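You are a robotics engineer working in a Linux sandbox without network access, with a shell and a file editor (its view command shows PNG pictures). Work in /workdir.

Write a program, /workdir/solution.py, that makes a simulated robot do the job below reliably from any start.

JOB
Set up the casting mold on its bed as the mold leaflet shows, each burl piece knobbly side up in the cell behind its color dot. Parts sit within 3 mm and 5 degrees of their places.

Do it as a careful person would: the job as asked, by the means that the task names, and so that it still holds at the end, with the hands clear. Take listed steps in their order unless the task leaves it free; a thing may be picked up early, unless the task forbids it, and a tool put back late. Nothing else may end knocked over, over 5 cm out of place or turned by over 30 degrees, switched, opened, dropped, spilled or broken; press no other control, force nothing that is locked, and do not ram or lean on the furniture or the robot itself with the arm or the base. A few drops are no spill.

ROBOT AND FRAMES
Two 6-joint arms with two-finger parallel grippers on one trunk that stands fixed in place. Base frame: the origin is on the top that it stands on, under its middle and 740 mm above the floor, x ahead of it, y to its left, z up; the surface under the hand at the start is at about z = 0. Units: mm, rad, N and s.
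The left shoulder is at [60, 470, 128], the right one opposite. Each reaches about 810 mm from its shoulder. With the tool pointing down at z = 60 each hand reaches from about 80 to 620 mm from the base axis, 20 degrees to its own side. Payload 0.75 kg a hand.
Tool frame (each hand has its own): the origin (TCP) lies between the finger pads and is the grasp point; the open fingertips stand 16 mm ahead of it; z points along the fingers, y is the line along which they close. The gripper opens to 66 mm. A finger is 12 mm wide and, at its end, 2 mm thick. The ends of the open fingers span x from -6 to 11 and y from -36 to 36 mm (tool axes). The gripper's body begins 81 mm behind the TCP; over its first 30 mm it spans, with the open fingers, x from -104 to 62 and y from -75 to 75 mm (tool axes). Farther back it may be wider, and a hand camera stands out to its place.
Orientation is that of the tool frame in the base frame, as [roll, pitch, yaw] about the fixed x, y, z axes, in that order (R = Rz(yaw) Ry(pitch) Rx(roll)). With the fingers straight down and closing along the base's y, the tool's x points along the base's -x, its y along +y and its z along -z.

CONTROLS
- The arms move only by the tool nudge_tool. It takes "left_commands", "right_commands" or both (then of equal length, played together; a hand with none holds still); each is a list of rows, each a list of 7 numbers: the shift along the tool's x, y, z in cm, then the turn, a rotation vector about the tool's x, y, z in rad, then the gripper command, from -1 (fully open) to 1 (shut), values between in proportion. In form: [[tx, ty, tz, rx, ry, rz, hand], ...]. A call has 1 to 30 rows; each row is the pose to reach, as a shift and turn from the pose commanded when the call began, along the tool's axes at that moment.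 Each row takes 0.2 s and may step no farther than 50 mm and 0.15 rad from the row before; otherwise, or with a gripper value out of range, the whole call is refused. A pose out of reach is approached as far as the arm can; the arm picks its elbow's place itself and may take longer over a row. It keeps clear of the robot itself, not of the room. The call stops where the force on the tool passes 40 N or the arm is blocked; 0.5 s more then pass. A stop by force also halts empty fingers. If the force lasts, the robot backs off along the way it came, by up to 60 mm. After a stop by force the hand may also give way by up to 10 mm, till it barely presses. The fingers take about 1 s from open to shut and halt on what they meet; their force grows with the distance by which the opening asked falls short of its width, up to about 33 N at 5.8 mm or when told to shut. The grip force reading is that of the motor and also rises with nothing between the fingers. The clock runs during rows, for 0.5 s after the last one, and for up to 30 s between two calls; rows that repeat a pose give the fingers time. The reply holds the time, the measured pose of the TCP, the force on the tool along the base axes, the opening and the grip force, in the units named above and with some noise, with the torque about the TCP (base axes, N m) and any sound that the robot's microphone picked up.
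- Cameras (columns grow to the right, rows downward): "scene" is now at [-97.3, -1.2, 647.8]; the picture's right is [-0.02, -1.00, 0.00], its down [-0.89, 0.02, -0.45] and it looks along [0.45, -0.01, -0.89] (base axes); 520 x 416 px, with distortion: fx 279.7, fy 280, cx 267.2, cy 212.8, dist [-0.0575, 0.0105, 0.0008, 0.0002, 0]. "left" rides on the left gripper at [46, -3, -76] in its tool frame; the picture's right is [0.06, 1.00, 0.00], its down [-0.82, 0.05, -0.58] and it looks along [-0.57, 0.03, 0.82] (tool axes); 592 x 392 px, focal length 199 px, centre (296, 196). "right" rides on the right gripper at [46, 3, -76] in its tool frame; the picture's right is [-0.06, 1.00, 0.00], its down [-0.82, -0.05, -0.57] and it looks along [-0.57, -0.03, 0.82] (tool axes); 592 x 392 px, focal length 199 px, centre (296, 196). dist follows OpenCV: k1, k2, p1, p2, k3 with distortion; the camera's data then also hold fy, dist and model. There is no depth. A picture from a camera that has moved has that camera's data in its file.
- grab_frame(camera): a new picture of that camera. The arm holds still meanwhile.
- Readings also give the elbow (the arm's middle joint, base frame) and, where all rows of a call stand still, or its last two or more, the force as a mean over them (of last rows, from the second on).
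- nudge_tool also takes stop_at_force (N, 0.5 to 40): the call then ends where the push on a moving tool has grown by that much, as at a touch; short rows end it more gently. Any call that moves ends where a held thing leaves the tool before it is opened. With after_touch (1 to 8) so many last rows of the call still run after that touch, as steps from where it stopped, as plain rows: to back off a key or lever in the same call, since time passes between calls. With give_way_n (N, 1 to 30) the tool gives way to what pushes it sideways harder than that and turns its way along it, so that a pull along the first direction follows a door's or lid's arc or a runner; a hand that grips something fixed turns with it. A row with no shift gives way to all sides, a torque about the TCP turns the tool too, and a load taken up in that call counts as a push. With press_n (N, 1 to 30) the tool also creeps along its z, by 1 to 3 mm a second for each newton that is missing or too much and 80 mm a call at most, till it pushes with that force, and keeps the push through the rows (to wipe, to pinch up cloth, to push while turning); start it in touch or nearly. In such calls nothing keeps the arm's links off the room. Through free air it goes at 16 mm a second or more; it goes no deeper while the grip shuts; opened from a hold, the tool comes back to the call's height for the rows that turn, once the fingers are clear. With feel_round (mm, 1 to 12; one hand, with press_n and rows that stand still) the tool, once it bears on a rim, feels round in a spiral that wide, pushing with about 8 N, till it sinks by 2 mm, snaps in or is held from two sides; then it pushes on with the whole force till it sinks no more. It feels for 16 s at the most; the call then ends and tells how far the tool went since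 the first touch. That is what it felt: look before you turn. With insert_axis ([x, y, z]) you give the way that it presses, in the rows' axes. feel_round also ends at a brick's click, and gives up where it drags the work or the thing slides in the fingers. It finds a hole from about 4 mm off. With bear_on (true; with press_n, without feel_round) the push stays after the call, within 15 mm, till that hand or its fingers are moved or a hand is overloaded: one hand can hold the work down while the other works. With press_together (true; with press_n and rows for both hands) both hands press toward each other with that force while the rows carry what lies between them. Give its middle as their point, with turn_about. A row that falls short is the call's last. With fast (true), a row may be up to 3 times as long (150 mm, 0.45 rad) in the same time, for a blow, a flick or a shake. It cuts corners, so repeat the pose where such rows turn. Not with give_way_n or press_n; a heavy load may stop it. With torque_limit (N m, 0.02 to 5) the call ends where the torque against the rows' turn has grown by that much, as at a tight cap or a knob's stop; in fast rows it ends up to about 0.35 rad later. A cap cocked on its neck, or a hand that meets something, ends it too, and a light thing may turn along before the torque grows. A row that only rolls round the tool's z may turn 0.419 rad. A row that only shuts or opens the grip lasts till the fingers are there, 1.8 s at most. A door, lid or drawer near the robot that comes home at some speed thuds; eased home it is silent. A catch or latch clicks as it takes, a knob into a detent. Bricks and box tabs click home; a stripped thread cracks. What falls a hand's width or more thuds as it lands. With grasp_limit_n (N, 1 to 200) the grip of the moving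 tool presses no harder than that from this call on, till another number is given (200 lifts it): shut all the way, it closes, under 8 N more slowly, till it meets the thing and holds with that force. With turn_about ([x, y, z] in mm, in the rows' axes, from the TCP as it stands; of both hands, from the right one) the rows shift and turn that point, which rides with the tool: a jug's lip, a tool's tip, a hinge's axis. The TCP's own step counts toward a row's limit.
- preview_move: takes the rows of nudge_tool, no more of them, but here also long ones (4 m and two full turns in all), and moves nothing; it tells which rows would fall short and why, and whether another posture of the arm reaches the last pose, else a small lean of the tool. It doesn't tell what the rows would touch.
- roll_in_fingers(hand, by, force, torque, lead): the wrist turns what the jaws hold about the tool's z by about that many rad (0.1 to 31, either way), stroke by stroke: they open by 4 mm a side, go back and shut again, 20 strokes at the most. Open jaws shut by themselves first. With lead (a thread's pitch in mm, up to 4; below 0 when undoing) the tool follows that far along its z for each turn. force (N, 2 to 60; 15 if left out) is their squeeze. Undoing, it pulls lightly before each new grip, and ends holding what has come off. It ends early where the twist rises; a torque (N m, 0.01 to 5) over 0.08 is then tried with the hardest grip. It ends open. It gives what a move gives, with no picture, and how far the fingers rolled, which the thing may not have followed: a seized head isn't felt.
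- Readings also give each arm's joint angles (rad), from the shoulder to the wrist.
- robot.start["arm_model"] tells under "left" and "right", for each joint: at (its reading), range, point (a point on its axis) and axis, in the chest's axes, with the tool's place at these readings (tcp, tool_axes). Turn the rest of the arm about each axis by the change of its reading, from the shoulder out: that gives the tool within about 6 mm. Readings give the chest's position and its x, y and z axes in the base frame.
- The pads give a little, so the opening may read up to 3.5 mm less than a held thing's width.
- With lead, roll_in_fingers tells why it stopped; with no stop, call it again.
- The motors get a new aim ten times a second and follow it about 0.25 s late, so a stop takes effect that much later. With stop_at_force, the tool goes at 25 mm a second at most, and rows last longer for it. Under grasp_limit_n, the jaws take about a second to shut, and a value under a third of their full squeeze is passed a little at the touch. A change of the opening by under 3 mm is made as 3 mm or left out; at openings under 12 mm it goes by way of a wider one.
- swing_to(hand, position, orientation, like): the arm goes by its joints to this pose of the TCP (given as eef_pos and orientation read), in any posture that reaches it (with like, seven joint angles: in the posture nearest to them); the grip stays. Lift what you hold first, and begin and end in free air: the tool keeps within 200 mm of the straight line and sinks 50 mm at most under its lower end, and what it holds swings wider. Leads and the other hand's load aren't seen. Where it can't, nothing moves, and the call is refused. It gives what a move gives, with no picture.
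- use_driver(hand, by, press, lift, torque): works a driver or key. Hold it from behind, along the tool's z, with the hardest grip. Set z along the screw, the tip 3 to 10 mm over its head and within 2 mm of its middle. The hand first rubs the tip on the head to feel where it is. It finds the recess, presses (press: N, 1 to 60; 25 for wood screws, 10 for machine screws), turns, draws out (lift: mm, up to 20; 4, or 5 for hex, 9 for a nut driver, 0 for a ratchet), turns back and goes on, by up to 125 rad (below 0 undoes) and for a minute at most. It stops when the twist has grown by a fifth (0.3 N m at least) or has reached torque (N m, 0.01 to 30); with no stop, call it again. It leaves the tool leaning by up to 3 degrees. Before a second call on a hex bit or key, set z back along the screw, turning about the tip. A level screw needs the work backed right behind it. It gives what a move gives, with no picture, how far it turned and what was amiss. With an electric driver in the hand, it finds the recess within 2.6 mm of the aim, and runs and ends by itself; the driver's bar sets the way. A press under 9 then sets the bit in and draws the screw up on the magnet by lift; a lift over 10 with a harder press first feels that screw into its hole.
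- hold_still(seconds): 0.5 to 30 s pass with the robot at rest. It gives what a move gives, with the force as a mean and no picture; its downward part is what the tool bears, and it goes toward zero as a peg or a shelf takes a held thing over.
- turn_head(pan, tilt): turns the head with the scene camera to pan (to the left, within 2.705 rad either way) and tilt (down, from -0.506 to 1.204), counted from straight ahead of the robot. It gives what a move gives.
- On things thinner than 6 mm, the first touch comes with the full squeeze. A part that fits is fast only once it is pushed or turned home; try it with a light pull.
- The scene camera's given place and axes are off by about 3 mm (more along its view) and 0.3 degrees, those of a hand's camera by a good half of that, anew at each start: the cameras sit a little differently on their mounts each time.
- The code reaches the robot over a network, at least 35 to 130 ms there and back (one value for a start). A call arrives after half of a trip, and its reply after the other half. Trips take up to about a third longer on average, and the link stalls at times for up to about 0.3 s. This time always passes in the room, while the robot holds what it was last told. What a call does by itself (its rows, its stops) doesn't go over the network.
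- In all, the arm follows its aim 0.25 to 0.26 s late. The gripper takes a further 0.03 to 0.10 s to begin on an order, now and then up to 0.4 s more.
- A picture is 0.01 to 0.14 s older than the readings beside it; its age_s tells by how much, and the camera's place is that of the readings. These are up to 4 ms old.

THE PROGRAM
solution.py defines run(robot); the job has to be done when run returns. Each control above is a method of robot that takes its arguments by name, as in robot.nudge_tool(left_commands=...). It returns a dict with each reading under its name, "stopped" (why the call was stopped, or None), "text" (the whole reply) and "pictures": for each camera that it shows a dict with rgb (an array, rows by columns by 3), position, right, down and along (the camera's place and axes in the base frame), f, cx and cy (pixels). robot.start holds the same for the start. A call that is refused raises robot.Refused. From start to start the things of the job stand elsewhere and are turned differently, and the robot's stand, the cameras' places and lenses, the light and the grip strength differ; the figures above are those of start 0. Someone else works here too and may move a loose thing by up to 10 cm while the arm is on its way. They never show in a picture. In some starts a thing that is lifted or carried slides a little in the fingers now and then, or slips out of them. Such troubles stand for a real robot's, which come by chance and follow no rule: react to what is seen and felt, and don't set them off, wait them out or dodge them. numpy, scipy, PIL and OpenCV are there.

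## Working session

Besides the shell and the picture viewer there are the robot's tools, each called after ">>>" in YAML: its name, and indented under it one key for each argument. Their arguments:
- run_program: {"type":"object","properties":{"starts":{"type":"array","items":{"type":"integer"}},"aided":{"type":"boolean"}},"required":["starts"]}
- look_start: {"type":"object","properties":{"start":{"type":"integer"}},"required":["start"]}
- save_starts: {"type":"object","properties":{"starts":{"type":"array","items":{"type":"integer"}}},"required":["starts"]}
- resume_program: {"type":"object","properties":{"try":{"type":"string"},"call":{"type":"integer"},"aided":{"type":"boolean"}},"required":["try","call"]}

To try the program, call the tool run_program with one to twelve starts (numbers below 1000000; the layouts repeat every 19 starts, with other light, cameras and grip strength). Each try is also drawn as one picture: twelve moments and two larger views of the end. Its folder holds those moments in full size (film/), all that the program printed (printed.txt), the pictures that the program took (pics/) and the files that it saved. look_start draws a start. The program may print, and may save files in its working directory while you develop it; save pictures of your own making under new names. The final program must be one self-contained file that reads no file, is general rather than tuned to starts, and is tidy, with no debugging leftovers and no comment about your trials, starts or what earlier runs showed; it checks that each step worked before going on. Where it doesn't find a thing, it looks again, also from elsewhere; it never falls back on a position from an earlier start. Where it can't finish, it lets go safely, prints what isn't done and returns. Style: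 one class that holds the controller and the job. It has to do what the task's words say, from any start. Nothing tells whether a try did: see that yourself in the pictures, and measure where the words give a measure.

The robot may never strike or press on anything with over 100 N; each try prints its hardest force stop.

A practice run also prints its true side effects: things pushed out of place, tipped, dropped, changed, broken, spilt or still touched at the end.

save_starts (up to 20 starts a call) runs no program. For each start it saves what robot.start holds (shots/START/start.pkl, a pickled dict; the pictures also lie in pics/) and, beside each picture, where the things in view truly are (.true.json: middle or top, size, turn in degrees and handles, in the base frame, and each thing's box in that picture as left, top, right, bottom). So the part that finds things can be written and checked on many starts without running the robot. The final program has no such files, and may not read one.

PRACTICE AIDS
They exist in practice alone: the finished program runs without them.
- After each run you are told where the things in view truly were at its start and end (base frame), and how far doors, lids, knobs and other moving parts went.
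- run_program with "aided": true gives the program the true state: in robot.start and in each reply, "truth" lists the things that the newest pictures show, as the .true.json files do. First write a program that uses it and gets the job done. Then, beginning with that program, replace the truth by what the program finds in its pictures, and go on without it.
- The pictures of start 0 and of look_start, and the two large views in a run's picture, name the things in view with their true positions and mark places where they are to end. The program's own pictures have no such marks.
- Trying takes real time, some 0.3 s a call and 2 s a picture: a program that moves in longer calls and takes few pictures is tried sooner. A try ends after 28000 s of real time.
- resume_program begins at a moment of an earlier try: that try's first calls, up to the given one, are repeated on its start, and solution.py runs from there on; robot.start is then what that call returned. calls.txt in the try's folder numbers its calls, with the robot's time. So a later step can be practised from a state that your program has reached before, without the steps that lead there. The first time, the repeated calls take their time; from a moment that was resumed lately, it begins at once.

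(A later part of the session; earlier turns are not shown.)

```bash
cd /workdir && cat src/b_arm.py && sed -n 1,380p src/c_job.py
```

```text
# ------------------------------------------------------------------ arms

UPPER_ARM, ELBOW_OFFSET, FOREARM, HAND_LENGTH = 300, 59.5, 300, 199.8
JOINT_LOW, JOINT_HIGH = (-3, -1.75, .1, -2.2, .3, -2.95), (3, 1.17, 2.9, 2.2, 2.15, 2.95)
FRICTION_LAG = np.array([1.8, 10, 5.5, 2, 2, 2]) * 1e-3
DOWN = turn(y=PI)
FINGERTIP, FULL_GAP, TRAVEL_HEIGHT = 16, 66, 92
CAMERA_MOUNT = {'left': shift(46.4, -2.8, -76) @ turn(-.4901, -.4618, 1.4598),
                'right': shift(46.4, 2.8, -76) @ turn(-.4691, -.4980, 1.5744)}

# Errors of an arm: joint offsets, two sags, its base, its camera's mount, and a local remainder.
ARM_SIGMAS = np.r_[[.03] * 6, [.008] * 2, [3] * 3, [.003] * 3, [.5] * 3, [.002] * 3,
                   [.5] * 3, [.002] * 3]
LOCAL = slice(20, 26)


def tool_pose(shoulder, angles):
    waist, lift, elbow, roll, bend, spin = angles
    return (pose(shoulder) @ turn(z=waist) @ turn(y=lift) @ shift(ELBOW_OFFSET, 0, UPPER_ARM)
            @ turn(y=elbow) @ shift(z=FOREARM) @ turn(z=roll) @ turn(y=bend) @ turn(z=spin)
            @ shift(z=HAND_LENGTH))


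def wrist_of(shoulder, tool):
    return tool[:3, 3] - HAND_LENGTH * tool[:3, 2] - shoulder


def joint_angles(shoulder, tool):
    wrist = wrist_of(shoulder, tool)
    upper, skew = np.hypot(UPPER_ARM, ELBOW_OFFSET), np.arctan2(ELBOW_OFFSET, UPPER_ARM)
    cosine = (wrist @ wrist - upper ** 2 - FOREARM ** 2) / (2 * upper * FOREARM)
    fold = np.arccos(np.clip(cosine, -1, .997))
    waist = np.arctan2(wrist[1], wrist[0])
    lift = (np.arctan2(np.hypot(*wrist[:2]), wrist[2]) - skew
            - np.arctan2(FOREARM * np.sin(fold), upper + FOREARM * np.cos(fold)))
    rest = (turn(z=waist) @ turn(y=lift + fold + skew))[:3, :3].T @ tool[:3, :3]
    return np.array([waist, lift, fold + skew, np.arctan2(rest[1, 2], rest[0, 2]),
                     np.arccos(np.clip(rest[2, 2], -1, 1)), np.arctan2(rest[2, 1], -rest[2, 0])])


def true_tool(arm, reading, errors=None):
    """Where the tool is when it reads like this."""
    errors = arm.errors if errors is None else errors
    angles = joint_angles(arm.shoulder, reading)
    plain = tool_pose(arm.shoulder, angles)
    sag = np.hypot(*wrist_of(arm.shoulder, reading)[:2]) / 500, np.sin(angles[1] + angles[2])
    angles += errors[:6]
    angles[1:3] += errors[6:8] * sag
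    return (motion(errors[8:14], (300, 0, 0)) @ tool_pose(arm.shoulder, angles)
            @ inverse(plain) @ reading @ motion(errors[LOCAL]))


def true_camera(arm, reading, errors=None):
    errors = arm.errors if errors is None else errors
    return true_tool(arm, reading, errors) @ CAMERA_MOUNT[arm.name] @ motion(errors[14:20])


def reading_for(arm, tool):
    """What the arm has to read for its tool to be at this pose."""
    reading = tool
    for _ in range(4):
        reading = reading @ inverse(true_tool(arm, reading)) @ tool
    return reading


def hand_points(gap):
    """Points on the fingers and the gripper's body, in the tool's frame."""
    points = [(x, y, z) for x in np.linspace(-104, 62, 7) for y in np.linspace(-75, 75, 6)
              for z in (-81, -125)]
    points += [(x, y, -68) for x in (35, 60) for y in (-20, 20)]
    for back in (0, 5, 10, 16, 24, 34, 46, 60, 75):
        width, thickness = 5 + .28 * back, 2 + .45 * back
        points += [(x, side * (gap / 2 + y), FINGERTIP - back) for side in (1, -1)
                   for x in (-width, 0, width) for y in (0, thickness)]
    return np.array(points)


def distances(points, body):
    """From each point to the body; negative inside it."""
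    local = carry(inverse(body.pose), points)[:, None]
    outside = np.maximum(body.shape.boxes[..., 0] - local, local - body.shape.boxes[..., 1])
    return (np.linalg.norm(np.maximum(outside, 0), axis=2) + np.minimum(outside.max(2), 0)).min(1)


def raised(frame, height):
    return shift(z=height) @ frame


# ------------------------------------------------------------------ the job

LEAN = .17  # by how much a part is leant as it enters its seat
CELL_REACH = 11  # how deep the fingers fit between the walls beside a burl piece
TOUCH, PRESS = 2.5, 7  # the pushes (N) that tell a touch and that bring a part home


UPB = .15


class Trouble(Exception):
    """A step did not work."""


class MoldSetter:
    """The controller of both arms, and the job that they do."""

    def __init__(self, robot):
        self.robot = robot
        self.arms = [self.make_arm(name) for name in HANDS]
        self.note(robot.start)
        self.bed = None
        self.seats = []
        self.parts = [Record(shape=shape, pose=None, guesses=[], seat=None)
                      for shape in [WALL] * 2 + [DIVIDER] * 4 + BURLS + [YOKE] * 2]
        self.leaflets = []
        self.scene = None

    # -------------------------------------------------------------- moving

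    def make_arm(self, name):
        start = self.robot.start
        reading = self.read_pose(start, name)
        shoulder = np.add(start['arm_model'][name]['point'][1], start['chest position'])
        return Record(name=name, shoulder=shoulder, command=reading, reading=reading,
                      errors=np.zeros(len(ARM_SIGMAS)), spread=np.diag(ARM_SIGMAS ** 2),
                      last_look=reading, lag=np.array([0, -.012, -.005, 0, 0, 0]),
                      heading=np.zeros(6), grip=-1.0, held=None, hold=None, width=0,
                      drags=[2], parked=False)

    @staticmethod
    def read_pose(reply, name):
        rotation = Rotation.from_euler('xyz', reply[name + '_orientation']).as_matrix()
        return pose(reply[name + '_eef_pos'], rotation)

    def note(self, reply):
        for arm in self.arms:
            arm.reading = self.read_pose(reply, arm.name)
            arm.tool = true_tool(arm, arm.reading)
            arm.gap = reply[arm.name + '_finger_gap']
            arm.push = reply[arm.name + '_wrist_force'][2]
            if arm.held:
                arm.held.pose = arm.tool @ arm.hold

    def play(self, arm, commands, **options):
        """Send the tool's command through these poses."""
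        path = [arm.command]
        for command in commands:
            start, step = path[-1], offset(command, path[-1])
            count = int(max(np.linalg.norm(step[:3]) / 48, np.linalg.norm(step[3:]) / .145)) + 1
            path += [motion(step * (k + 1) / count, start[:3, 3]) @ start for k in range(count)]
        for first in range(1, len(path), 30):
            steps = [offset(inverse(arm.command) @ command, np.eye(4))
                     for command in path[first:first + 30]]
            rows = [[*(step[:3] / 10).tolist(), *step[3:].tolist(), arm.grip] for step in steps]
            try:
                reply = self.robot.nudge_tool(**{arm.name + '_commands': rows}, **options)
            except self.robot.Refused as refusal:
                raise Trouble(f'a move was refused: {refusal}')
            arm.command = arm.command @ motion(steps[-1])
            self.note(reply)
            if reply['stopped']:
                arm.command, arm.heading = arm.reading, np.zeros(6)
                raise Trouble(f'the {arm.name} arm stopped: {reply["stopped"]}')
            if arm.held and arm.gap < arm.width - 4:
                raise Trouble(f'the {arm.held.shape.kind} has slipped out')

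    @staticmethod
    def path(arm, start, goal, stride):
        """Poses along a straight line, with the wrist turning as its joints allow."""
        first, last = (joint_angles(arm.shoulder, end) for end in (start, goal))
        way = goal[:3, 3] - start[:3, 3]
        count = int(max(np.linalg.norm(way) / stride, np.abs(last - first).max() / .12)) + 1
        return [pose(start[:3, 3] + share * way,
                     tool_pose(arm.shoulder, first + share * (last - first))[:3, :3])
                for share in np.arange(1, count + 1) / count]

    def go(self, arm, goal, stride=30):
        """Move the tool through free air, allowing for the joints' sag and friction."""
        commands, previous = [], joint_angles(arm.shoulder, arm.reading)
        for waypoint in self.path(arm, arm.reading, reading_for(arm, goal), stride):
            angles = joint_angles(arm.shoulder, waypoint)
            moving = np.abs(angles - previous) > .12 * FRICTION_LAG + 3e-4
            arm.heading = np.where(moving, np.sign(angles - previous), arm.heading)
            commands.append(tool_pose(arm.shoulder, angles + arm.lag + FRICTION_LAG * arm.heading))
            previous = angles
        arm.parked = False
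        self.play(arm, commands)
        behind = joint_angles(arm.shoulder, arm.command) - joint_angles(arm.shoulder, arm.reading)
        arm.lag = np.clip(behind - FRICTION_LAG * arm.heading, -.07, .07)

    def creep(self, arm, *twists, pivot=(0, 0, 0)):
        """Add small twists to the command, one after the other, gently."""
        now, commands = joint_angles(arm.shoulder, arm.reading), []
        angles = joint_angles(arm.shoulder, arm.command)
        for twist in twists:
            goal = reading_for(arm, motion(twist, pivot) @ arm.tool)
            change = joint_angles(arm.shoulder, goal) - now
            count = 3 + int(np.abs(change).max() / .02)
            commands += [tool_pose(arm.shoulder, angles + change * (k + 1) / count)
                         for k in range(count)]
            angles = angles + change
        self.play(arm, commands + commands[-1:] * 2)

    def reach(self, arm, goal, within=1.5, tries=5, stride=30):
        """Go to a pose in free air and correct till the tool is there."""
        for _ in range(tries):
            self.go(arm, goal, stride)
            miss = offset(goal, arm.tool)
            if np.linalg.norm(miss * (1, 1, .6, 100, 100, 100)) < within:
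                return
        if np.linalg.norm(miss[:3]) > within + 4:
            raise Trouble(f'the {arm.name} arm does not get to its goal')

    @staticmethod
    def outline(arm):
        """Points on the hand and on what it holds, in the tool's frame."""
        held = [carry(arm.hold, arm.held.shape.corners)] if arm.held else []
        return np.vstack([hand_points(arm.gap), *held])

    def lowest(self, arm, tool):
        return carry(tool, self.outline(arm))[:, 2].min()

    def rise(self, arm):
        """Straight up, till everything on the table is passed over."""
        missing = TRAVEL_HEIGHT - self.lowest(arm, arm.tool)
        if missing > 12:
            self.go(arm, raised(arm.tool, missing), stride=12)

    def cross(self, arm, goal):
        """Up and across to a pose, or to over it, by a way that keeps off the leaflets."""
        self.rise(arm)
        goal = raised(goal, max(TRAVEL_HEIGHT - self.lowest(arm, goal), 0))
        points = self.outline(arm)
        enough = min(30, *(self.room(carry(end, points)) - 3 for end in (arm.tool, goal)))
        direct = self.path(arm, arm.tool, goal, 20)
        routes = [[goal]] + [[shift(x) @ direct[int(share * len(direct))], goal]
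                             for x in (-40, 40, -80, 80, -120, -160) for share in (.5, .25, .75)]

        def room_along(route):
            return min(enough, *(self.room(carry(tool, points))
                                 for start, end in zip([arm.tool] + route, route)
                                 for tool in self.path(arm, start, end, 20)))
        if room_along(routes[0]) < enough:
            routes = [max(routes, key=room_along)]
        for waypoint in routes[0]:
            self.go(arm, waypoint)

    def travel(self, arm, goal, within=3):
        """Up, across and down to a pose, with the other arm out of the way."""
        for other in self.arms:
            if other is not arm and not other.held:
                self.park(other)
        across = offset(goal, arm.tool)
        if np.hypot(*across[:2]) > 12 or np.linalg.norm(across[3:]) > .2:
            self.cross(arm, goal)
        self.reach(arm, goal, within, stride=15)

    def park(self, arm):
        if not arm.parked:
            self.cross(arm, shift(240, 500 * np.sign(arm.shoulder[1]), 170) @ DOWN)
            arm.parked = True

    def set_gap(self, arm, gap):
        grip = float(np.clip(1 - gap / (FULL_GAP / 2), -1, 1))
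        if abs(grip - arm.grip) > .01:
            arm.grip = grip
            self.play(arm, [arm.command] * 2)

    # -------------------------------------------------------------- seeing

    def bodies(self):
        return [self.bed] + [part for part in self.parts if part.pose is not None]

    def floor_at(self, spots):
        """The height of what a thing would stand on at these spots."""
        local = np.abs(carry(inverse(self.bed.pose), spots) - BED.middle)
        return np.where((local[:, :2] < BED.size[:2] / 2).all(1), BED_TOP, 0)

    def survey(self):
        """Find the bed, the leaflets and the loose parts with the scene camera."""
        for arm in self.arms:
            self.park(arm)
        self.robot.turn_head(pan=0, tilt=1.05)
        view = self.scene = make_view(self.robot.grab_frame(camera='scene')['pictures']['scene'])
        if self.bed is None:
            found = find_bed(view)
            if found is None:
                raise Trouble('the bed is not in sight')
            self.bed = Record(shape=BED, pose=found)
            self.seats = self.make_seats(found)
        taken, self.leaflets = find_leaflets(view)
        for x, y, _, _ in BED.dots:
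            dot = project(view, carry(self.bed.pose, (x, y, BED_TOP)))[0]
            cv2.circle(taken, tuple(int(u) for u in dot.round()), 3, 1, -1)
        for part in sorted(self.parts, key=lambda part: part.seat is None):
            if part.seat is None:
                self.spot(part, view, paint_map(view, part.shape.colour) * (1 - taken))
            if part.pose is not None:
                taken |= cv2.dilate(silhouette(view, part), np.ones((3, 3)))

    def spot(self, part, view, paint):
        """Find a loose part roughly by its top, with a guess for each way that it may rest there."""
        shape, seeds = part.shape, seeds_in(view, paint)
        wood = cv2.blur(hue_map(view, WOOD), (17, 17)) * (shape is DIVIDER)

        def floor(spots):
            racked = sample(wood, project(view, spots * (1, 1, 0))[0][None])[0] > .2
            return np.maximum(self.floor_at(spots), RACK_FLOOR * racked)

        def matches(among):
            found = [search_top(view, paint, among, shape, rest, floor)
                     for rest in (UPRIGHT, LYING, ON_END)[:2 + (shape.kind == 'burl')]]
            return sorted(found, key=lambda match: -match.score - UPB * match.pose[2, 2])
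        part.pose, part.guesses = None, []
        best = matches(seeds)[0] if len(seeds) else None
        if best and best.score > .2:
            middle = carry(best.pose, shape.middle)
            away = np.linalg.norm(at_height(view, seeds, middle[2]) - middle, axis=1)
            prior = spread((5, 5, .01, 1e-4, 1e-4, 4 / shape.size[0]))
            part.guesses = [self.fit_part(view, part, match.pose, prior).pose
                            for match in matches(seeds[away < away.min() + 25])]
            part.pose = part.guesses[0]
            part.score = best.score

    @staticmethod
    def make_seats(bed):
        """The places of the parts in the leaflet's order, each with its depth and a way to slide in.

        Walls slide outward, which leaves the dividers the most room. The others slide toward
        the middle, which does not tip the walls.
        """
        def seat(name, shape, x, y, z, yaw, depth, slide):
            return Record(name=name, shape=shape, part=None, depth=depth,
                          slide=bed[:3, :2] @ slide, pose=bed @ shift(x, y, z) @ turn(z=yaw))
        top = GROOVE_FLOOR + WALL_HEIGHT
        notch = GROOVE_FLOOR + NOTCH_FLOOR
        return ([seat(f'{name} wall', WALL, 0, y, GROOVE_FLOOR, yaw, BED_TOP - GROOVE_FLOOR,
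                      (1, np.sign(y))) for name, y, yaw in (('near', -WALL_Y, 0), ('far', WALL_Y, PI))]
                + [seat(f'divider {k + 1}', DIVIDER, x, 0, BED_TOP, PI / 2, top - BED_TOP,
                        (-np.sign(x), 0)) for k, x in enumerate(SLOT_X)]
                + [seat(f'{name} burl piece', shape, x, 0, BED_TOP, PI / 2, top - BED_TOP, (0, 0))
                   for name, shape, x in zip(('blue', 'orange', 'purple'), BURLS, CELL_X)]
                + [seat(f'{name} yoke', YOKE, x, 0, notch - YOKE_LEG, PI / 2, top - notch,
                        (-np.sign(x), 0)) for name, x in (('left', -NOTCH_X), ('right', NOTCH_X))])

    def look(self, arm):
        """Take a picture with a hand's camera, and calibrate the arm on the mold in it."""
        view = make_view(self.robot.grab_frame(camera=arm.name)['pictures'][arm.name])
        mask_fingers(view, arm.gap)
        kept = np.exp(-np.linalg.norm(offset(arm.reading, arm.last_look) * (1, 1, 1, 200, 200, 200))
                      / 150 - .02)
        arm.last_look = arm.reading
        arm.errors[LOCAL] *= kept
        arm.spread[LOCAL] *= kept
        arm.spread[:, LOCAL] *= kept
        arm.spread[LOCAL, LOCAL] += np.diag(ARM_SIGMAS[LOCAL] ** 2) * (1 - kept ** 2)
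        self.place_camera(arm, view)
        view.agreement = self.calibrate(arm, view)
        return view

    @staticmethod
    def place_camera(arm, view):
        view.camera = true_camera(arm, arm.reading)
        arm.tool = true_tool(arm, arm.reading)
        if arm.held:
            arm.held.pose = arm.tool @ arm.hold

    def calibrate(self, arm, view):
        """Update the arm's errors from the bed and the seated parts, as a Kalman filter does."""
        nudges = np.diag(ARM_SIGMAS * .01)
        gain = np.array([offset(true_camera(arm, arm.reading, arm.errors + nudge), view.camera)
                         for nudge in nudges]).T / np.diag(nudges)
        prior = gain @ arm.spread @ gain.T
        fixed = [self.bed] + [p for p in self.parts if p.seat and p.shape.kind in ('wall', 'divider')]
        fit = align(view, fixed, self.bodies(), view.camera[:3, 3], prior, noise=1)
        if fit.matched < 50 or fit.share < .5:
            return 0
        blend = arm.spread @ gain.T @ np.linalg.inv(prior)
        arm.errors = arm.errors - blend @ fit.twist
        arm.spread = arm.spread - blend @ (prior - fit.spread) @ blend.T
        self.place_camera(arm, view)
        return fit.share

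    def fit_part(self, view, part, guess, prior, pivot=None, blind=False):
        """The pose near the guess at which the part fits the picture best."""
        trial = Record(shape=part.shape, pose=guess)
        if part.shape.kind == 'burl':
            view = stencil(view, part.shape)
        pivot = carry(guess, part.shape.middle) if pivot is None else pivot
        others = [body for body in self.bodies() if body is not part]
        fit = align(view, [trial], [trial] + others, pivot, prior, blind=blind)
        fit.pose = motion(fit.twist, pivot) @ guess
        return fit

    def measure_held(self, arm, view):
        """Update the held part's pose in the tool. It can slide down and swing between the pads."""
        part = arm.held
        view = Record(**{**vars(view), 'clear': np.ones_like(view.clear)})
        level = np.cross(arm.tool[:3, 1], (0, 0, 1))
        level /= np.linalg.norm(level)
        pads = pose(rotation=np.c_[level, arm.tool[:3, 1], np.cross(level, arm.tool[:3, 1])])
        fits = [self.fit_part(view, part, part.pose, spread(sigmas, pads), arm.tool[:3, 3],
                              blind=part.shape.kind in ('divider', 'yoke'))
                for sigmas in ((.5, .2, .4, .002, .006, .003), (1.5, .2, 5, .002, .06, .003))]
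        fit = fits[int(fits[1].matched > 1.08 * fits[0].matched + 3)]
        if fit.share > .3:
            part.pose, arm.hold = fit.pose, inverse(arm.tool) @ fit.pose
        return fit.share > .3

    def identify(self, view, part):
        """Choose among a loose part's guesses and their flips. True if one fits the picture."""
        flips = [turn(), turn(z=PI)] if part.shape is WALL else [turn()]
        guesses = [guess @ about_middle(part.shape, flip)
                   for guess in part.guesses or [part.pose] for flip in flips]
        prior = spread((6, 6, .2, .003, .003, 7 / part.shape.size[0]))
        fit = max((self.fit_part(view, part, guess, prior) for guess in guesses),
                  key=lambda fit: fit.matched / (fit.expected + 15))
        if fit.share < (.4 if part.shape.kind == 'burl' else .5) or fit.matched < 15:
            return False
        part.pose, part.guesses = fit.pose, []
        return True

    # -------------------------------------------------------------- planning

    @staticmethod
    def grasps(shape):
        """Ways to hold an upright part: the tool's pose in its frame, the width, and a cost."""
        depth, places = {'wall': (26, (0, -38, 38)), 'divider': (21, (5,)), 'yoke': (13, (12,)),
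                         'burl': (10, (0,))}[shape.kind]
        for quarter in range(0, 4, 1 if shape.kind == 'burl' else 2):
            width = shape.size[1 - quarter % 2]
            for lean in np.radians((0, 10, 20, 30, -12, -24)):
                for place in places:
                    tool = (shift(z=shape.size[2] - depth) @ turn(z=quarter * PI / 2)
                            @ shift(x=-place) @ turn(y=-lean) @ DOWN @ shift(z=-FINGERTIP))
                    cost = (12 if lean < 0 else 5) * abs(lean) + abs(place) / 12
                    yield Record(tool=tool, width=width, cost=cost, opening=min(width + 24, FULL_GAP))

    def strain(self, arm, tool):
        """The cost of working at this pose and of hovering over it."""
        cost = 0
        for each in (tool, raised(tool, 75)):
            angles = joint_angles(arm.shoulder, each)
            stretch = np.linalg.norm(wrist_of(arm.shoulder, each))
            if stretch > 588 or (angles < JOINT_LOW).any() or (angles > JOINT_HIGH).any():
                return np.inf
            cost += max(stretch - 500, 0) ** 2 / 800 + max(280 - stretch, 0) ** 2 / 400
        return cost

    def room(self, points):
        """The least distance from these points to the camera's pole and the leaflets."""
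        least = np.hypot(points[:, 0], points[:, 1]).min() - 35
        for first, last in self.leaflets:
            length = np.linalg.norm(last - first)
            along = (last - first) / length
            ahead = np.array([-along[1], along[0]]) * np.sign(-along[1])
            before = .33 * points[:, 2] - (points[:, :2] - first) @ ahead
            beside = np.abs((points[:, :2] - (first + last) / 2) @ along) - length / 2
            least = min(least, np.maximum(before, beside).min())
        return least

    def crowding(self, tool, gap, part):
        """The cost of how near the hand comes to other things at this pose."""
        points = carry(tool, hand_points(gap))
        low = points[points[:, 2] < 90]
        near = min([distances(low, body).min() for body in self.bodies() if body is not part
                    and np.linalg.norm(body.pose[:3, 3] - tool[:3, 3]) < 230] + [low[:, 2].min()])
```

```bash
cd /workdir && sed -n 381,760p src/c_job.py
```

```text
        room = self.room(points)
        if near < 0 or room < 8:
            return np.inf
        return 60 / (near + 2) + max(35 - room, 0) ** 2 / 30

    def options(self, part, frame, picking):
        """The cost of each arm and grasp for the part at this pose."""
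        grasps = list(self.grasps(part.shape))
        costs = np.array([[self.strain(arm, frame @ grasp.tool) for grasp in grasps]
                          for arm in self.arms])
        for k in np.flatnonzero(np.isfinite(costs).any(0)):
            grasp = grasps[k]
            gap = grasp.opening if picking else grasp.width
            costs[:, k] += self.crowding(frame @ grasp.tool, gap, part) + grasp.cost / 2
        return costs

    @staticmethod
    def alike(shape, frame):
        """The poses of an upright shape that look the same as this one."""
        return [frame] if shape is WALL else [frame, frame @ turn(z=PI)]

    def plan(self, parts, seats):
        """The cheapest way to bring one of these parts to one of these seats, or nearer to it."""
        picks = [(part, self.options(part, part.pose, True)) for part in parts]
        plans, puts = [], []
        for seat in seats:
            for goal in self.alike(seat.shape, seat.pose):
                put = self.options(parts[0], raised(goal, 12 * (seat.shape.kind == 'burl')), False)
                puts.append(put)
                plans += [(pick + put, part, seat, goal) for part, pick in picks]
        if min(costs.min() for costs, *_ in plans) > 60:
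            plans += self.relays(picks, np.min(puts, axis=0))
        costs, part, seat, goal = min(plans, key=lambda plan: plan[0].min())
        if not np.isfinite(costs.min()):
            raise Trouble(f'no way to bring the {part.shape.kind} to its place')
        hand, index = np.unravel_index(costs.argmin(), costs.shape)
        return Record(arm=self.arms[hand], part=part, seat=seat, goal=goal, cost=costs.min(),
                      grasp=list(self.grasps(part.shape))[index])

    def relays(self, picks, put):
        """Plans that stand a part on a free spot of the table, to be taken anew from there."""
        part, pick = min(picks, key=lambda item: item[1].min())
        plans = []
        for spot in self.free_spots(part):
            costs = pick + self.options(part, spot, False)
            if np.isfinite(costs.min()):
                onward = (self.options(part, spot, True) + put).min()
                plans.append((costs + onward + 10, part, None, spot))
        return plans

    def free_spots(self, part, count=24):
        """Upright poses for the part on bare mat that both arms reach, well spread."""
        bare = np.linalg.norm(hue(self.scene.image) - hue(MAT), axis=2) < .2
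        half = part.shape.size[:2] / 2 + 14
        patch = np.array([(x, y, 0) for x in np.linspace(-half[0], half[0], 13)
                          for y in np.linspace(-half[1], half[1], 5)])
        others = [body for body in self.bodies() if body is not part]
        spots = []
        for x, y, yaw in np.random.default_rng(0).uniform((90, -170, 0), (480, 170, 2 * PI), (900, 3)):
            spot = shift(x, y) @ turn(z=yaw)
            points = carry(spot, patch)
            if (self.room(points) > 35
                    and sample(np.float32(bare), project(self.scene, points)[0][None]).mean() > .93
                    and all(distances(points + (0, 0, 10), body).min() > 0 for body in others)):
                spots.append((np.hypot(x - 60, 470 + abs(y)), spot))
        return [spot for _, spot in sorted(spots, key=lambda item: item[0])[:count]]

    # -------------------------------------------------------------- handling

    def viewpoint(self, arm, x, y, z, yaw, lean):
        """A pose over the bed, on the arm's side of it, drawn back till the arm has room."""
        side = np.sign(arm.shoulder[1])
        tool = (pose(self.bed.pose[:3, 3] + (x, side * y, z)) @ turn(z=side * np.radians(yaw))
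                @ turn(y=-np.radians(lean)) @ DOWN)
        for _ in range(40):
            if self.room(carry(tool, hand_points(FULL_GAP))) < 35 and tool[0, 3] > 150:
                tool = shift(x=-6) @ tool
            elif np.linalg.norm(wrist_of(arm.shoulder, tool)) > 555:
                tool = shift(y=6 * side) @ tool
        return tool

    def learn_arm(self, arm):
        """Calibrate an arm on views of the bed from several poses."""
        views = [(-30, 120, 200, 0, 0), (0, 110, 130, -70, 15), (-50, 40, 130, 0, 0),
                 (-30, 70, 150, 50, 0), (-60, 20, 170, 0, 15)]
        self.set_gap(arm, FULL_GAP)
        for first in range(3):
            arm.errors, arm.spread = np.zeros(len(ARM_SIGMAS)), np.diag(ARM_SIGMAS ** 2)
            shares = []
            for spot in np.roll(views, first, axis=0):
                self.travel(arm, self.viewpoint(arm, *spot), within=15)
                shares.append(self.look(arm).agreement)
            if sorted(shares)[1] > .55:
                return
        raise Trouble(f'the {arm.name} camera does not see the bed')

    def inspect(self, plan):
        """Hover over the plan's part and measure it."""
        self.travel(plan.arm, raised(plan.part.pose @ plan.grasp.tool, 55), within=5)
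        self.set_gap(plan.arm, FULL_GAP)
        if not self.identify(self.look(plan.arm), plan.part):
            raise Trouble(f'the {plan.part.shape.kind} is not where it was seen')

    def take(self, arm, part, grasp):
        """Lower the fingers round the part, shut them and lift it."""
        above = part.shape.size[2] - carry(grasp.tool, (0, 0, FINGERTIP))[2] + 10
        self.travel(arm, raised(part.pose @ grasp.tool, above + 8))
        self.set_gap(arm, FULL_GAP)
        before = part.pose
        if not self.identify(self.look(arm), part) or abs(offset(part.pose, before)[5]) > .3:
            raise Trouble(f'the {part.shape.kind} is not as it was seen')
        self.set_gap(arm, grasp.opening)
        goal = part.pose @ grasp.tool
        self.reach(arm, raised(goal, above + 4), within=2.5)
        if not self.descend(arm, np.eye(4), goal, 0, stride=4):
            raise Trouble(f'the fingers met something at the {part.shape.kind}')
        self.set_gap(arm, 0)
        if abs(arm.gap + 1 - grasp.width) > 4:
            raise Trouble(f'the fingers missed the {part.shape.kind}')
        # The pads centre and square the part; it keeps its place in their plane.
        planned = inverse(grasp.tool)
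        slip = offset(inverse(arm.tool) @ part.pose, planned) * (1, 0, 1, 0, 1, 0)
        arm.held, arm.hold, arm.width = part, motion(slip, planned[:3, 3]) @ planned, arm.gap
        self.go(arm, raised(arm.tool, 14), stride=4)
        self.rise(arm)

    def let_go(self, arm, margin):
        """Open the fingers a little and draw them straight up."""
        arm.held = None
        self.set_gap(arm, min(arm.gap + margin, FULL_GAP))
        track = arm.tool
        for _ in range(12):
            if arm.tool[2, 3] < track[2, 3] + 16:
                self.steer(arm, np.eye(4), track, -4)
        self.go(arm, raised(arm.tool, 14), stride=6)

    def steer(self, arm, hold, goal, sink):
        """One step of a frame that rides on the tool: sideways toward the goal, and down."""
        now = arm.tool @ hold
        error = offset(goal, now)
        step = .7 * error * (np.abs(error) > (.3, .3, 0, .008, .008, .003))
        step[2] = -sink
        self.creep(arm, step, pivot=now[:3, 3])

    @staticmethod
    def load(arm):
        """How much harder the arm pushes down than it takes to sink through free air."""
        return arm.push - np.median(arm.drags[-7:])

    def descend(self, arm, hold, goal, height, stride=2):
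        """Steer a frame on the tool down to a height over the goal. False if it meets something."""
        for _ in range(50):
            left = offset(arm.tool @ hold, goal)[2] - height
            if left < .6:
                return True
            if self.load(arm) > PRESS:
                break
            before = arm.tool[2, 3]
            self.steer(arm, hold, goal, min(left, stride))
            if before - arm.tool[2, 3] > .6 * stride:
                arm.drags.append(arm.push)
        return False

    def settle(self, arm, force):
        """Lower the held part the last bit, till it bears on something with this force."""
        for _ in range(14):
            if self.load(arm) < force:
                self.creep(arm, (0, 0, -1, 0, 0, 0))

    def aim(self, seat, goal):
        """Where a part has to go, given where the walls stand in their grooves."""
        if seat.shape is WALL:
            return goal @ shift(y=-.5)
        walls = [wall.part.pose for wall in self.seats[:2]]
        x = carry(inverse(self.bed.pose), goal[:3, 3])[0]
        near, far = carry(walls[0], (x, 0, 44)), carry(walls[1], (-x, 0, 44))
        across = carry(inverse(goal), far)[:2] - carry(inverse(goal), near)[:2]
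        middle = np.r_[(near + far)[:2] / 2, goal[2, 3]]
        return pose(middle, goal[:3, :3]) @ turn(z=np.arctan(across[1] / across[0]))

    def measure_walls(self, view):
        for seat in self.seats[:2]:
            if seat.part:
                prior = spread((.3, .3, .15, .004, .001, .002), seat.pose)
                fit = self.fit_part(view, seat.part, seat.part.pose, prior)
                if fit.matched > 40 and fit.share > .5:
                    seat.part.pose = fit.pose

    def sight(self, arm):
        """Measure the held part and the walls in one picture."""
        view = self.look(arm)
        self.measure_walls(view)
        return self.measure_held(arm, view) and view.agreement

    def tap_along(self, arm, edge, rim, slide, beyond):
        """Tap a leaning part along the rim that it bears on, till it is in line or sinks.

        Friction holds it while it bears, and also while it is pushed against a side. So it is
        moved between taps, and along each axis only as far as needed.
        """
        def error():
            return offset(np.eye(4), inverse(rim) @ arm.tool @ edge)

        def in_base(twist):
            return np.kron(np.eye(2), rim[:3, :3]) @ twist
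        first, asked = error()[:2], np.zeros(2)
        for _ in range(14):
            self.settle(arm, TOUCH)
            way = error()
            spare = asked - (first - way[:2])
            due = (way[:2] * slide + beyond > .2) & (spare * slide < 5)
            if way[2] > 3 or not (due * slide).any():
                break
            step = np.where(slide, due * slide, .6 * way[:2] * (np.abs(spare) < 3))
            asked += step
            self.creep(arm, (0, 0, self.load(arm) / 3 + 2, 0, 0, 0),
                       in_base(np.r_[step, 0, 0, 0, .6 * way[5]]), np.zeros(6),
                       (0, 0, -2, 0, 0, 0), pivot=rim[:3, 3])
        self.creep(arm, in_base(np.r_[np.clip(spare, -1.5, 1.5) - spare, 0, 0, 0, 0]))

    def feel_in(self, arm, seat, nominal, beyond, aside):
        """Lean the held part so that a lower edge dips into its seat; line it up and right it."""
        leg = YOKE_LEG if seat.shape is YOKE else 0
        slide = (seat.slide @ nominal[:3, :2]).round()
        lean = np.array([-LEAN * slide[1], 2 * slide[0] / seat.shape.size[0], 0])

        def edge():
            return arm.hold @ shift(z=leg)

        def rim():
            return raised(self.aim(seat, nominal), seat.depth + leg) @ shift(aside * (not slide[0]))

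        def entry():
            return rim() @ shift(*-1.8 * slide) @ turn(*lean)
        self.travel(arm, raised(entry(), leg + 30) @ inverse(edge()))
        self.sight(arm)
        self.reach(arm, raised(entry(), leg + 22) @ inverse(edge()), within=2.5)
        self.descend(arm, edge(), entry(), leg + 12)
        if not self.sight(arm) or not self.descend(arm, edge(), entry(), 1.5, stride=1.5):
            return False
        self.tap_along(arm, edge(), rim(), slide, beyond)
        for share in (.6, .3, 0, 0):
            self.steer(arm, edge(), rim() @ shift(*.3 * slide) @ turn(*share * lean),
                       np.clip((PRESS - self.load(arm)) / 3, 0, 1.8))
        if offset(rim(), arm.tool @ edge())[2] < 3.5:
            self.settle(arm, PRESS)
        return offset(rim(), arm.tool @ edge())[2] > 3

    def insert(self, arm, seat, nominal):
        """Bring the held part into its seat."""
        part = arm.held
        for beyond, aside in ((0, 0), (.4, 0), (0, .9), (0, -.9), (.8, 0), (-.3, 0), (.4, 1.5), (.4, -1.5)):
            if self.feel_in(arm, seat, nominal, beyond, aside):
                for _ in range(3):
                    goal = self.aim(seat, nominal)
                    self.descend(arm, arm.hold, goal, 2, stride=3)
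                    self.settle(arm, 2 * TOUCH)
                    if offset(part.pose, goal)[2] < 1.7:
                        return
                    self.creep(arm, (0, 0, self.load(arm) / 3 + 1, 0, 0, 0))
                    self.sight(arm)
            self.withdraw(arm, nominal[2, 3] + seat.depth + 4 + YOKE_LEG * (part.shape is YOKE))
        raise Trouble(f'the {seat.name} does not go in')

    def withdraw(self, arm, height):
        """Draw the held part straight up till its foot is at this height, without side pressure."""
        track = arm.held.pose
        for _ in range(25):
            if arm.held.pose[2, 3] < height:
                self.steer(arm, arm.hold, track, -3)
        self.go(arm, raised(arm.tool, 30), stride=8)

    def drop_in(self, arm, seat, nominal):
        """Lower a burl piece into its cell as far as the fingers fit."""
        self.travel(arm, raised(nominal, seat.depth + 22) @ inverse(arm.hold))
        self.sight(arm)
        goal = self.aim(seat, nominal)
        self.reach(arm, raised(goal, seat.depth + 14) @ inverse(arm.hold), within=2.5)
        self.descend(arm, arm.hold, goal, seat.depth + 7)
        self.sight(arm)
        tips = carry(inverse(arm.hold), (0, 0, FINGERTIP))[2]
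        self.descend(arm, arm.hold, goal, max(seat.depth - CELL_REACH - tips, 2))
        if arm.held.pose[2, 3] > goal[2, 3] + seat.depth - 10:
            raise Trouble(f'the {seat.name} does not go in')

    def stand_down(self, arm, spot):
        """Set the held part on the table."""
        self.travel(arm, raised(spot, 30) @ inverse(arm.hold))
        self.measure_held(arm, self.look(arm))
        self.reach(arm, raised(spot, 15) @ inverse(arm.hold), within=2.5)
        self.descend(arm, arm.hold, spot, 3, stride=3)
        self.settle(arm, TOUCH)

    def is_seated(self, view, part, seat, goal):
        """Measure a part in its seat."""
        if part.shape.kind == 'burl':
            part.pose = self.fit_part(view, part, goal, spread((2, 2, .1, .002, .002, .04))).pose
            return hue_share(view, part, self.bodies()) > .6
        sigmas = (1, .7, 1.5, .01, .005, .01) if part.shape is DIVIDER else (1.5, 1.5, 3, .03, .02, .02)
        fit = self.fit_part(view, part, goal, spread(sigmas, goal))
        part.pose = fit.pose
        error = offset(fit.pose, goal)
        return fit.share > .5 and np.linalg.norm(error[:3]) < 2.5 and np.linalg.norm(error[3:]) < .07

    def transfer(self, parts, seats):
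        plan = self.plan(parts, seats)
        self.inspect(plan)
        plan = self.plan([plan.part], seats)
        arm, part, seat = plan.arm, plan.part, plan.seat
        self.take(arm, part, plan.grasp)
        if not seat:
            self.stand_down(arm, plan.goal)
        elif part.shape.kind == 'burl':
            self.drop_in(arm, seat, plan.goal)
        else:
            self.insert(arm, seat, plan.goal)
        self.let_go(arm, 3.3 if part.shape.kind == 'burl' else 7 if part.shape is YOKE else 14)
        self.go(arm, raised(arm.tool, 15))
        self.set_gap(arm, FULL_GAP)
        if part.shape.kind != 'burl':
            sides = [arm.tool @ shift(y=y) for y in (-40, 40)]
            self.go(arm, raised(max(sides, key=lambda tool: min(self.room(carry(tool, self.outline(arm))), 40)
                                    - self.strain(arm, tool)), 15))
        view = self.look(arm)
        if seat:
            if not self.is_seated(view, part, seat, plan.goal):
                raise Trouble(f'the {seat.name} is not in its seat')
            seat.part, part.seat = part, seat

    def recover(self):
        """Stand what is still held on the table, and look the table over anew."""
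        for arm in self.arms:
            if arm.held and arm.gap > arm.width - 4:
                self.rise(arm)
                spots = [spot for spot in self.free_spots(arm.held, 60)
                         if self.room(carry(spot @ inverse(arm.hold), self.outline(arm))) > 20]
                self.stand_down(arm, min(spots, key=lambda spot: self.strain(arm, spot @ inverse(arm.hold))))
                self.let_go(arm, 14)
            arm.held = None
            self.set_gap(arm, max(arm.gap, 20))
        self.survey()

    def run(self):
        self.survey()
        for arm in self.arms[::-1]:
            self.learn_arm(arm)
        troubles = 0
        while troubles < 4:
            empty = [seat for seat in self.seats if seat.part is None]
            if not empty:
                break
            seats = [seat for seat in empty if seat.shape is empty[0].shape]
            parts = [part for part in self.parts if part.shape is empty[0].shape
                     and part.seat is None and part.pose is not None]
            try:
                if not parts:
                    raise Trouble(f'no {empty[0].shape.kind} is in sight')
                self.transfer(parts, seats)
            except Trouble as trouble:
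                print('Trouble:', trouble)
                troubles += 1
                self.recover()
        for arm in self.arms:
            self.park(arm)


def run(robot):
    MoldSetter(robot).run()
```

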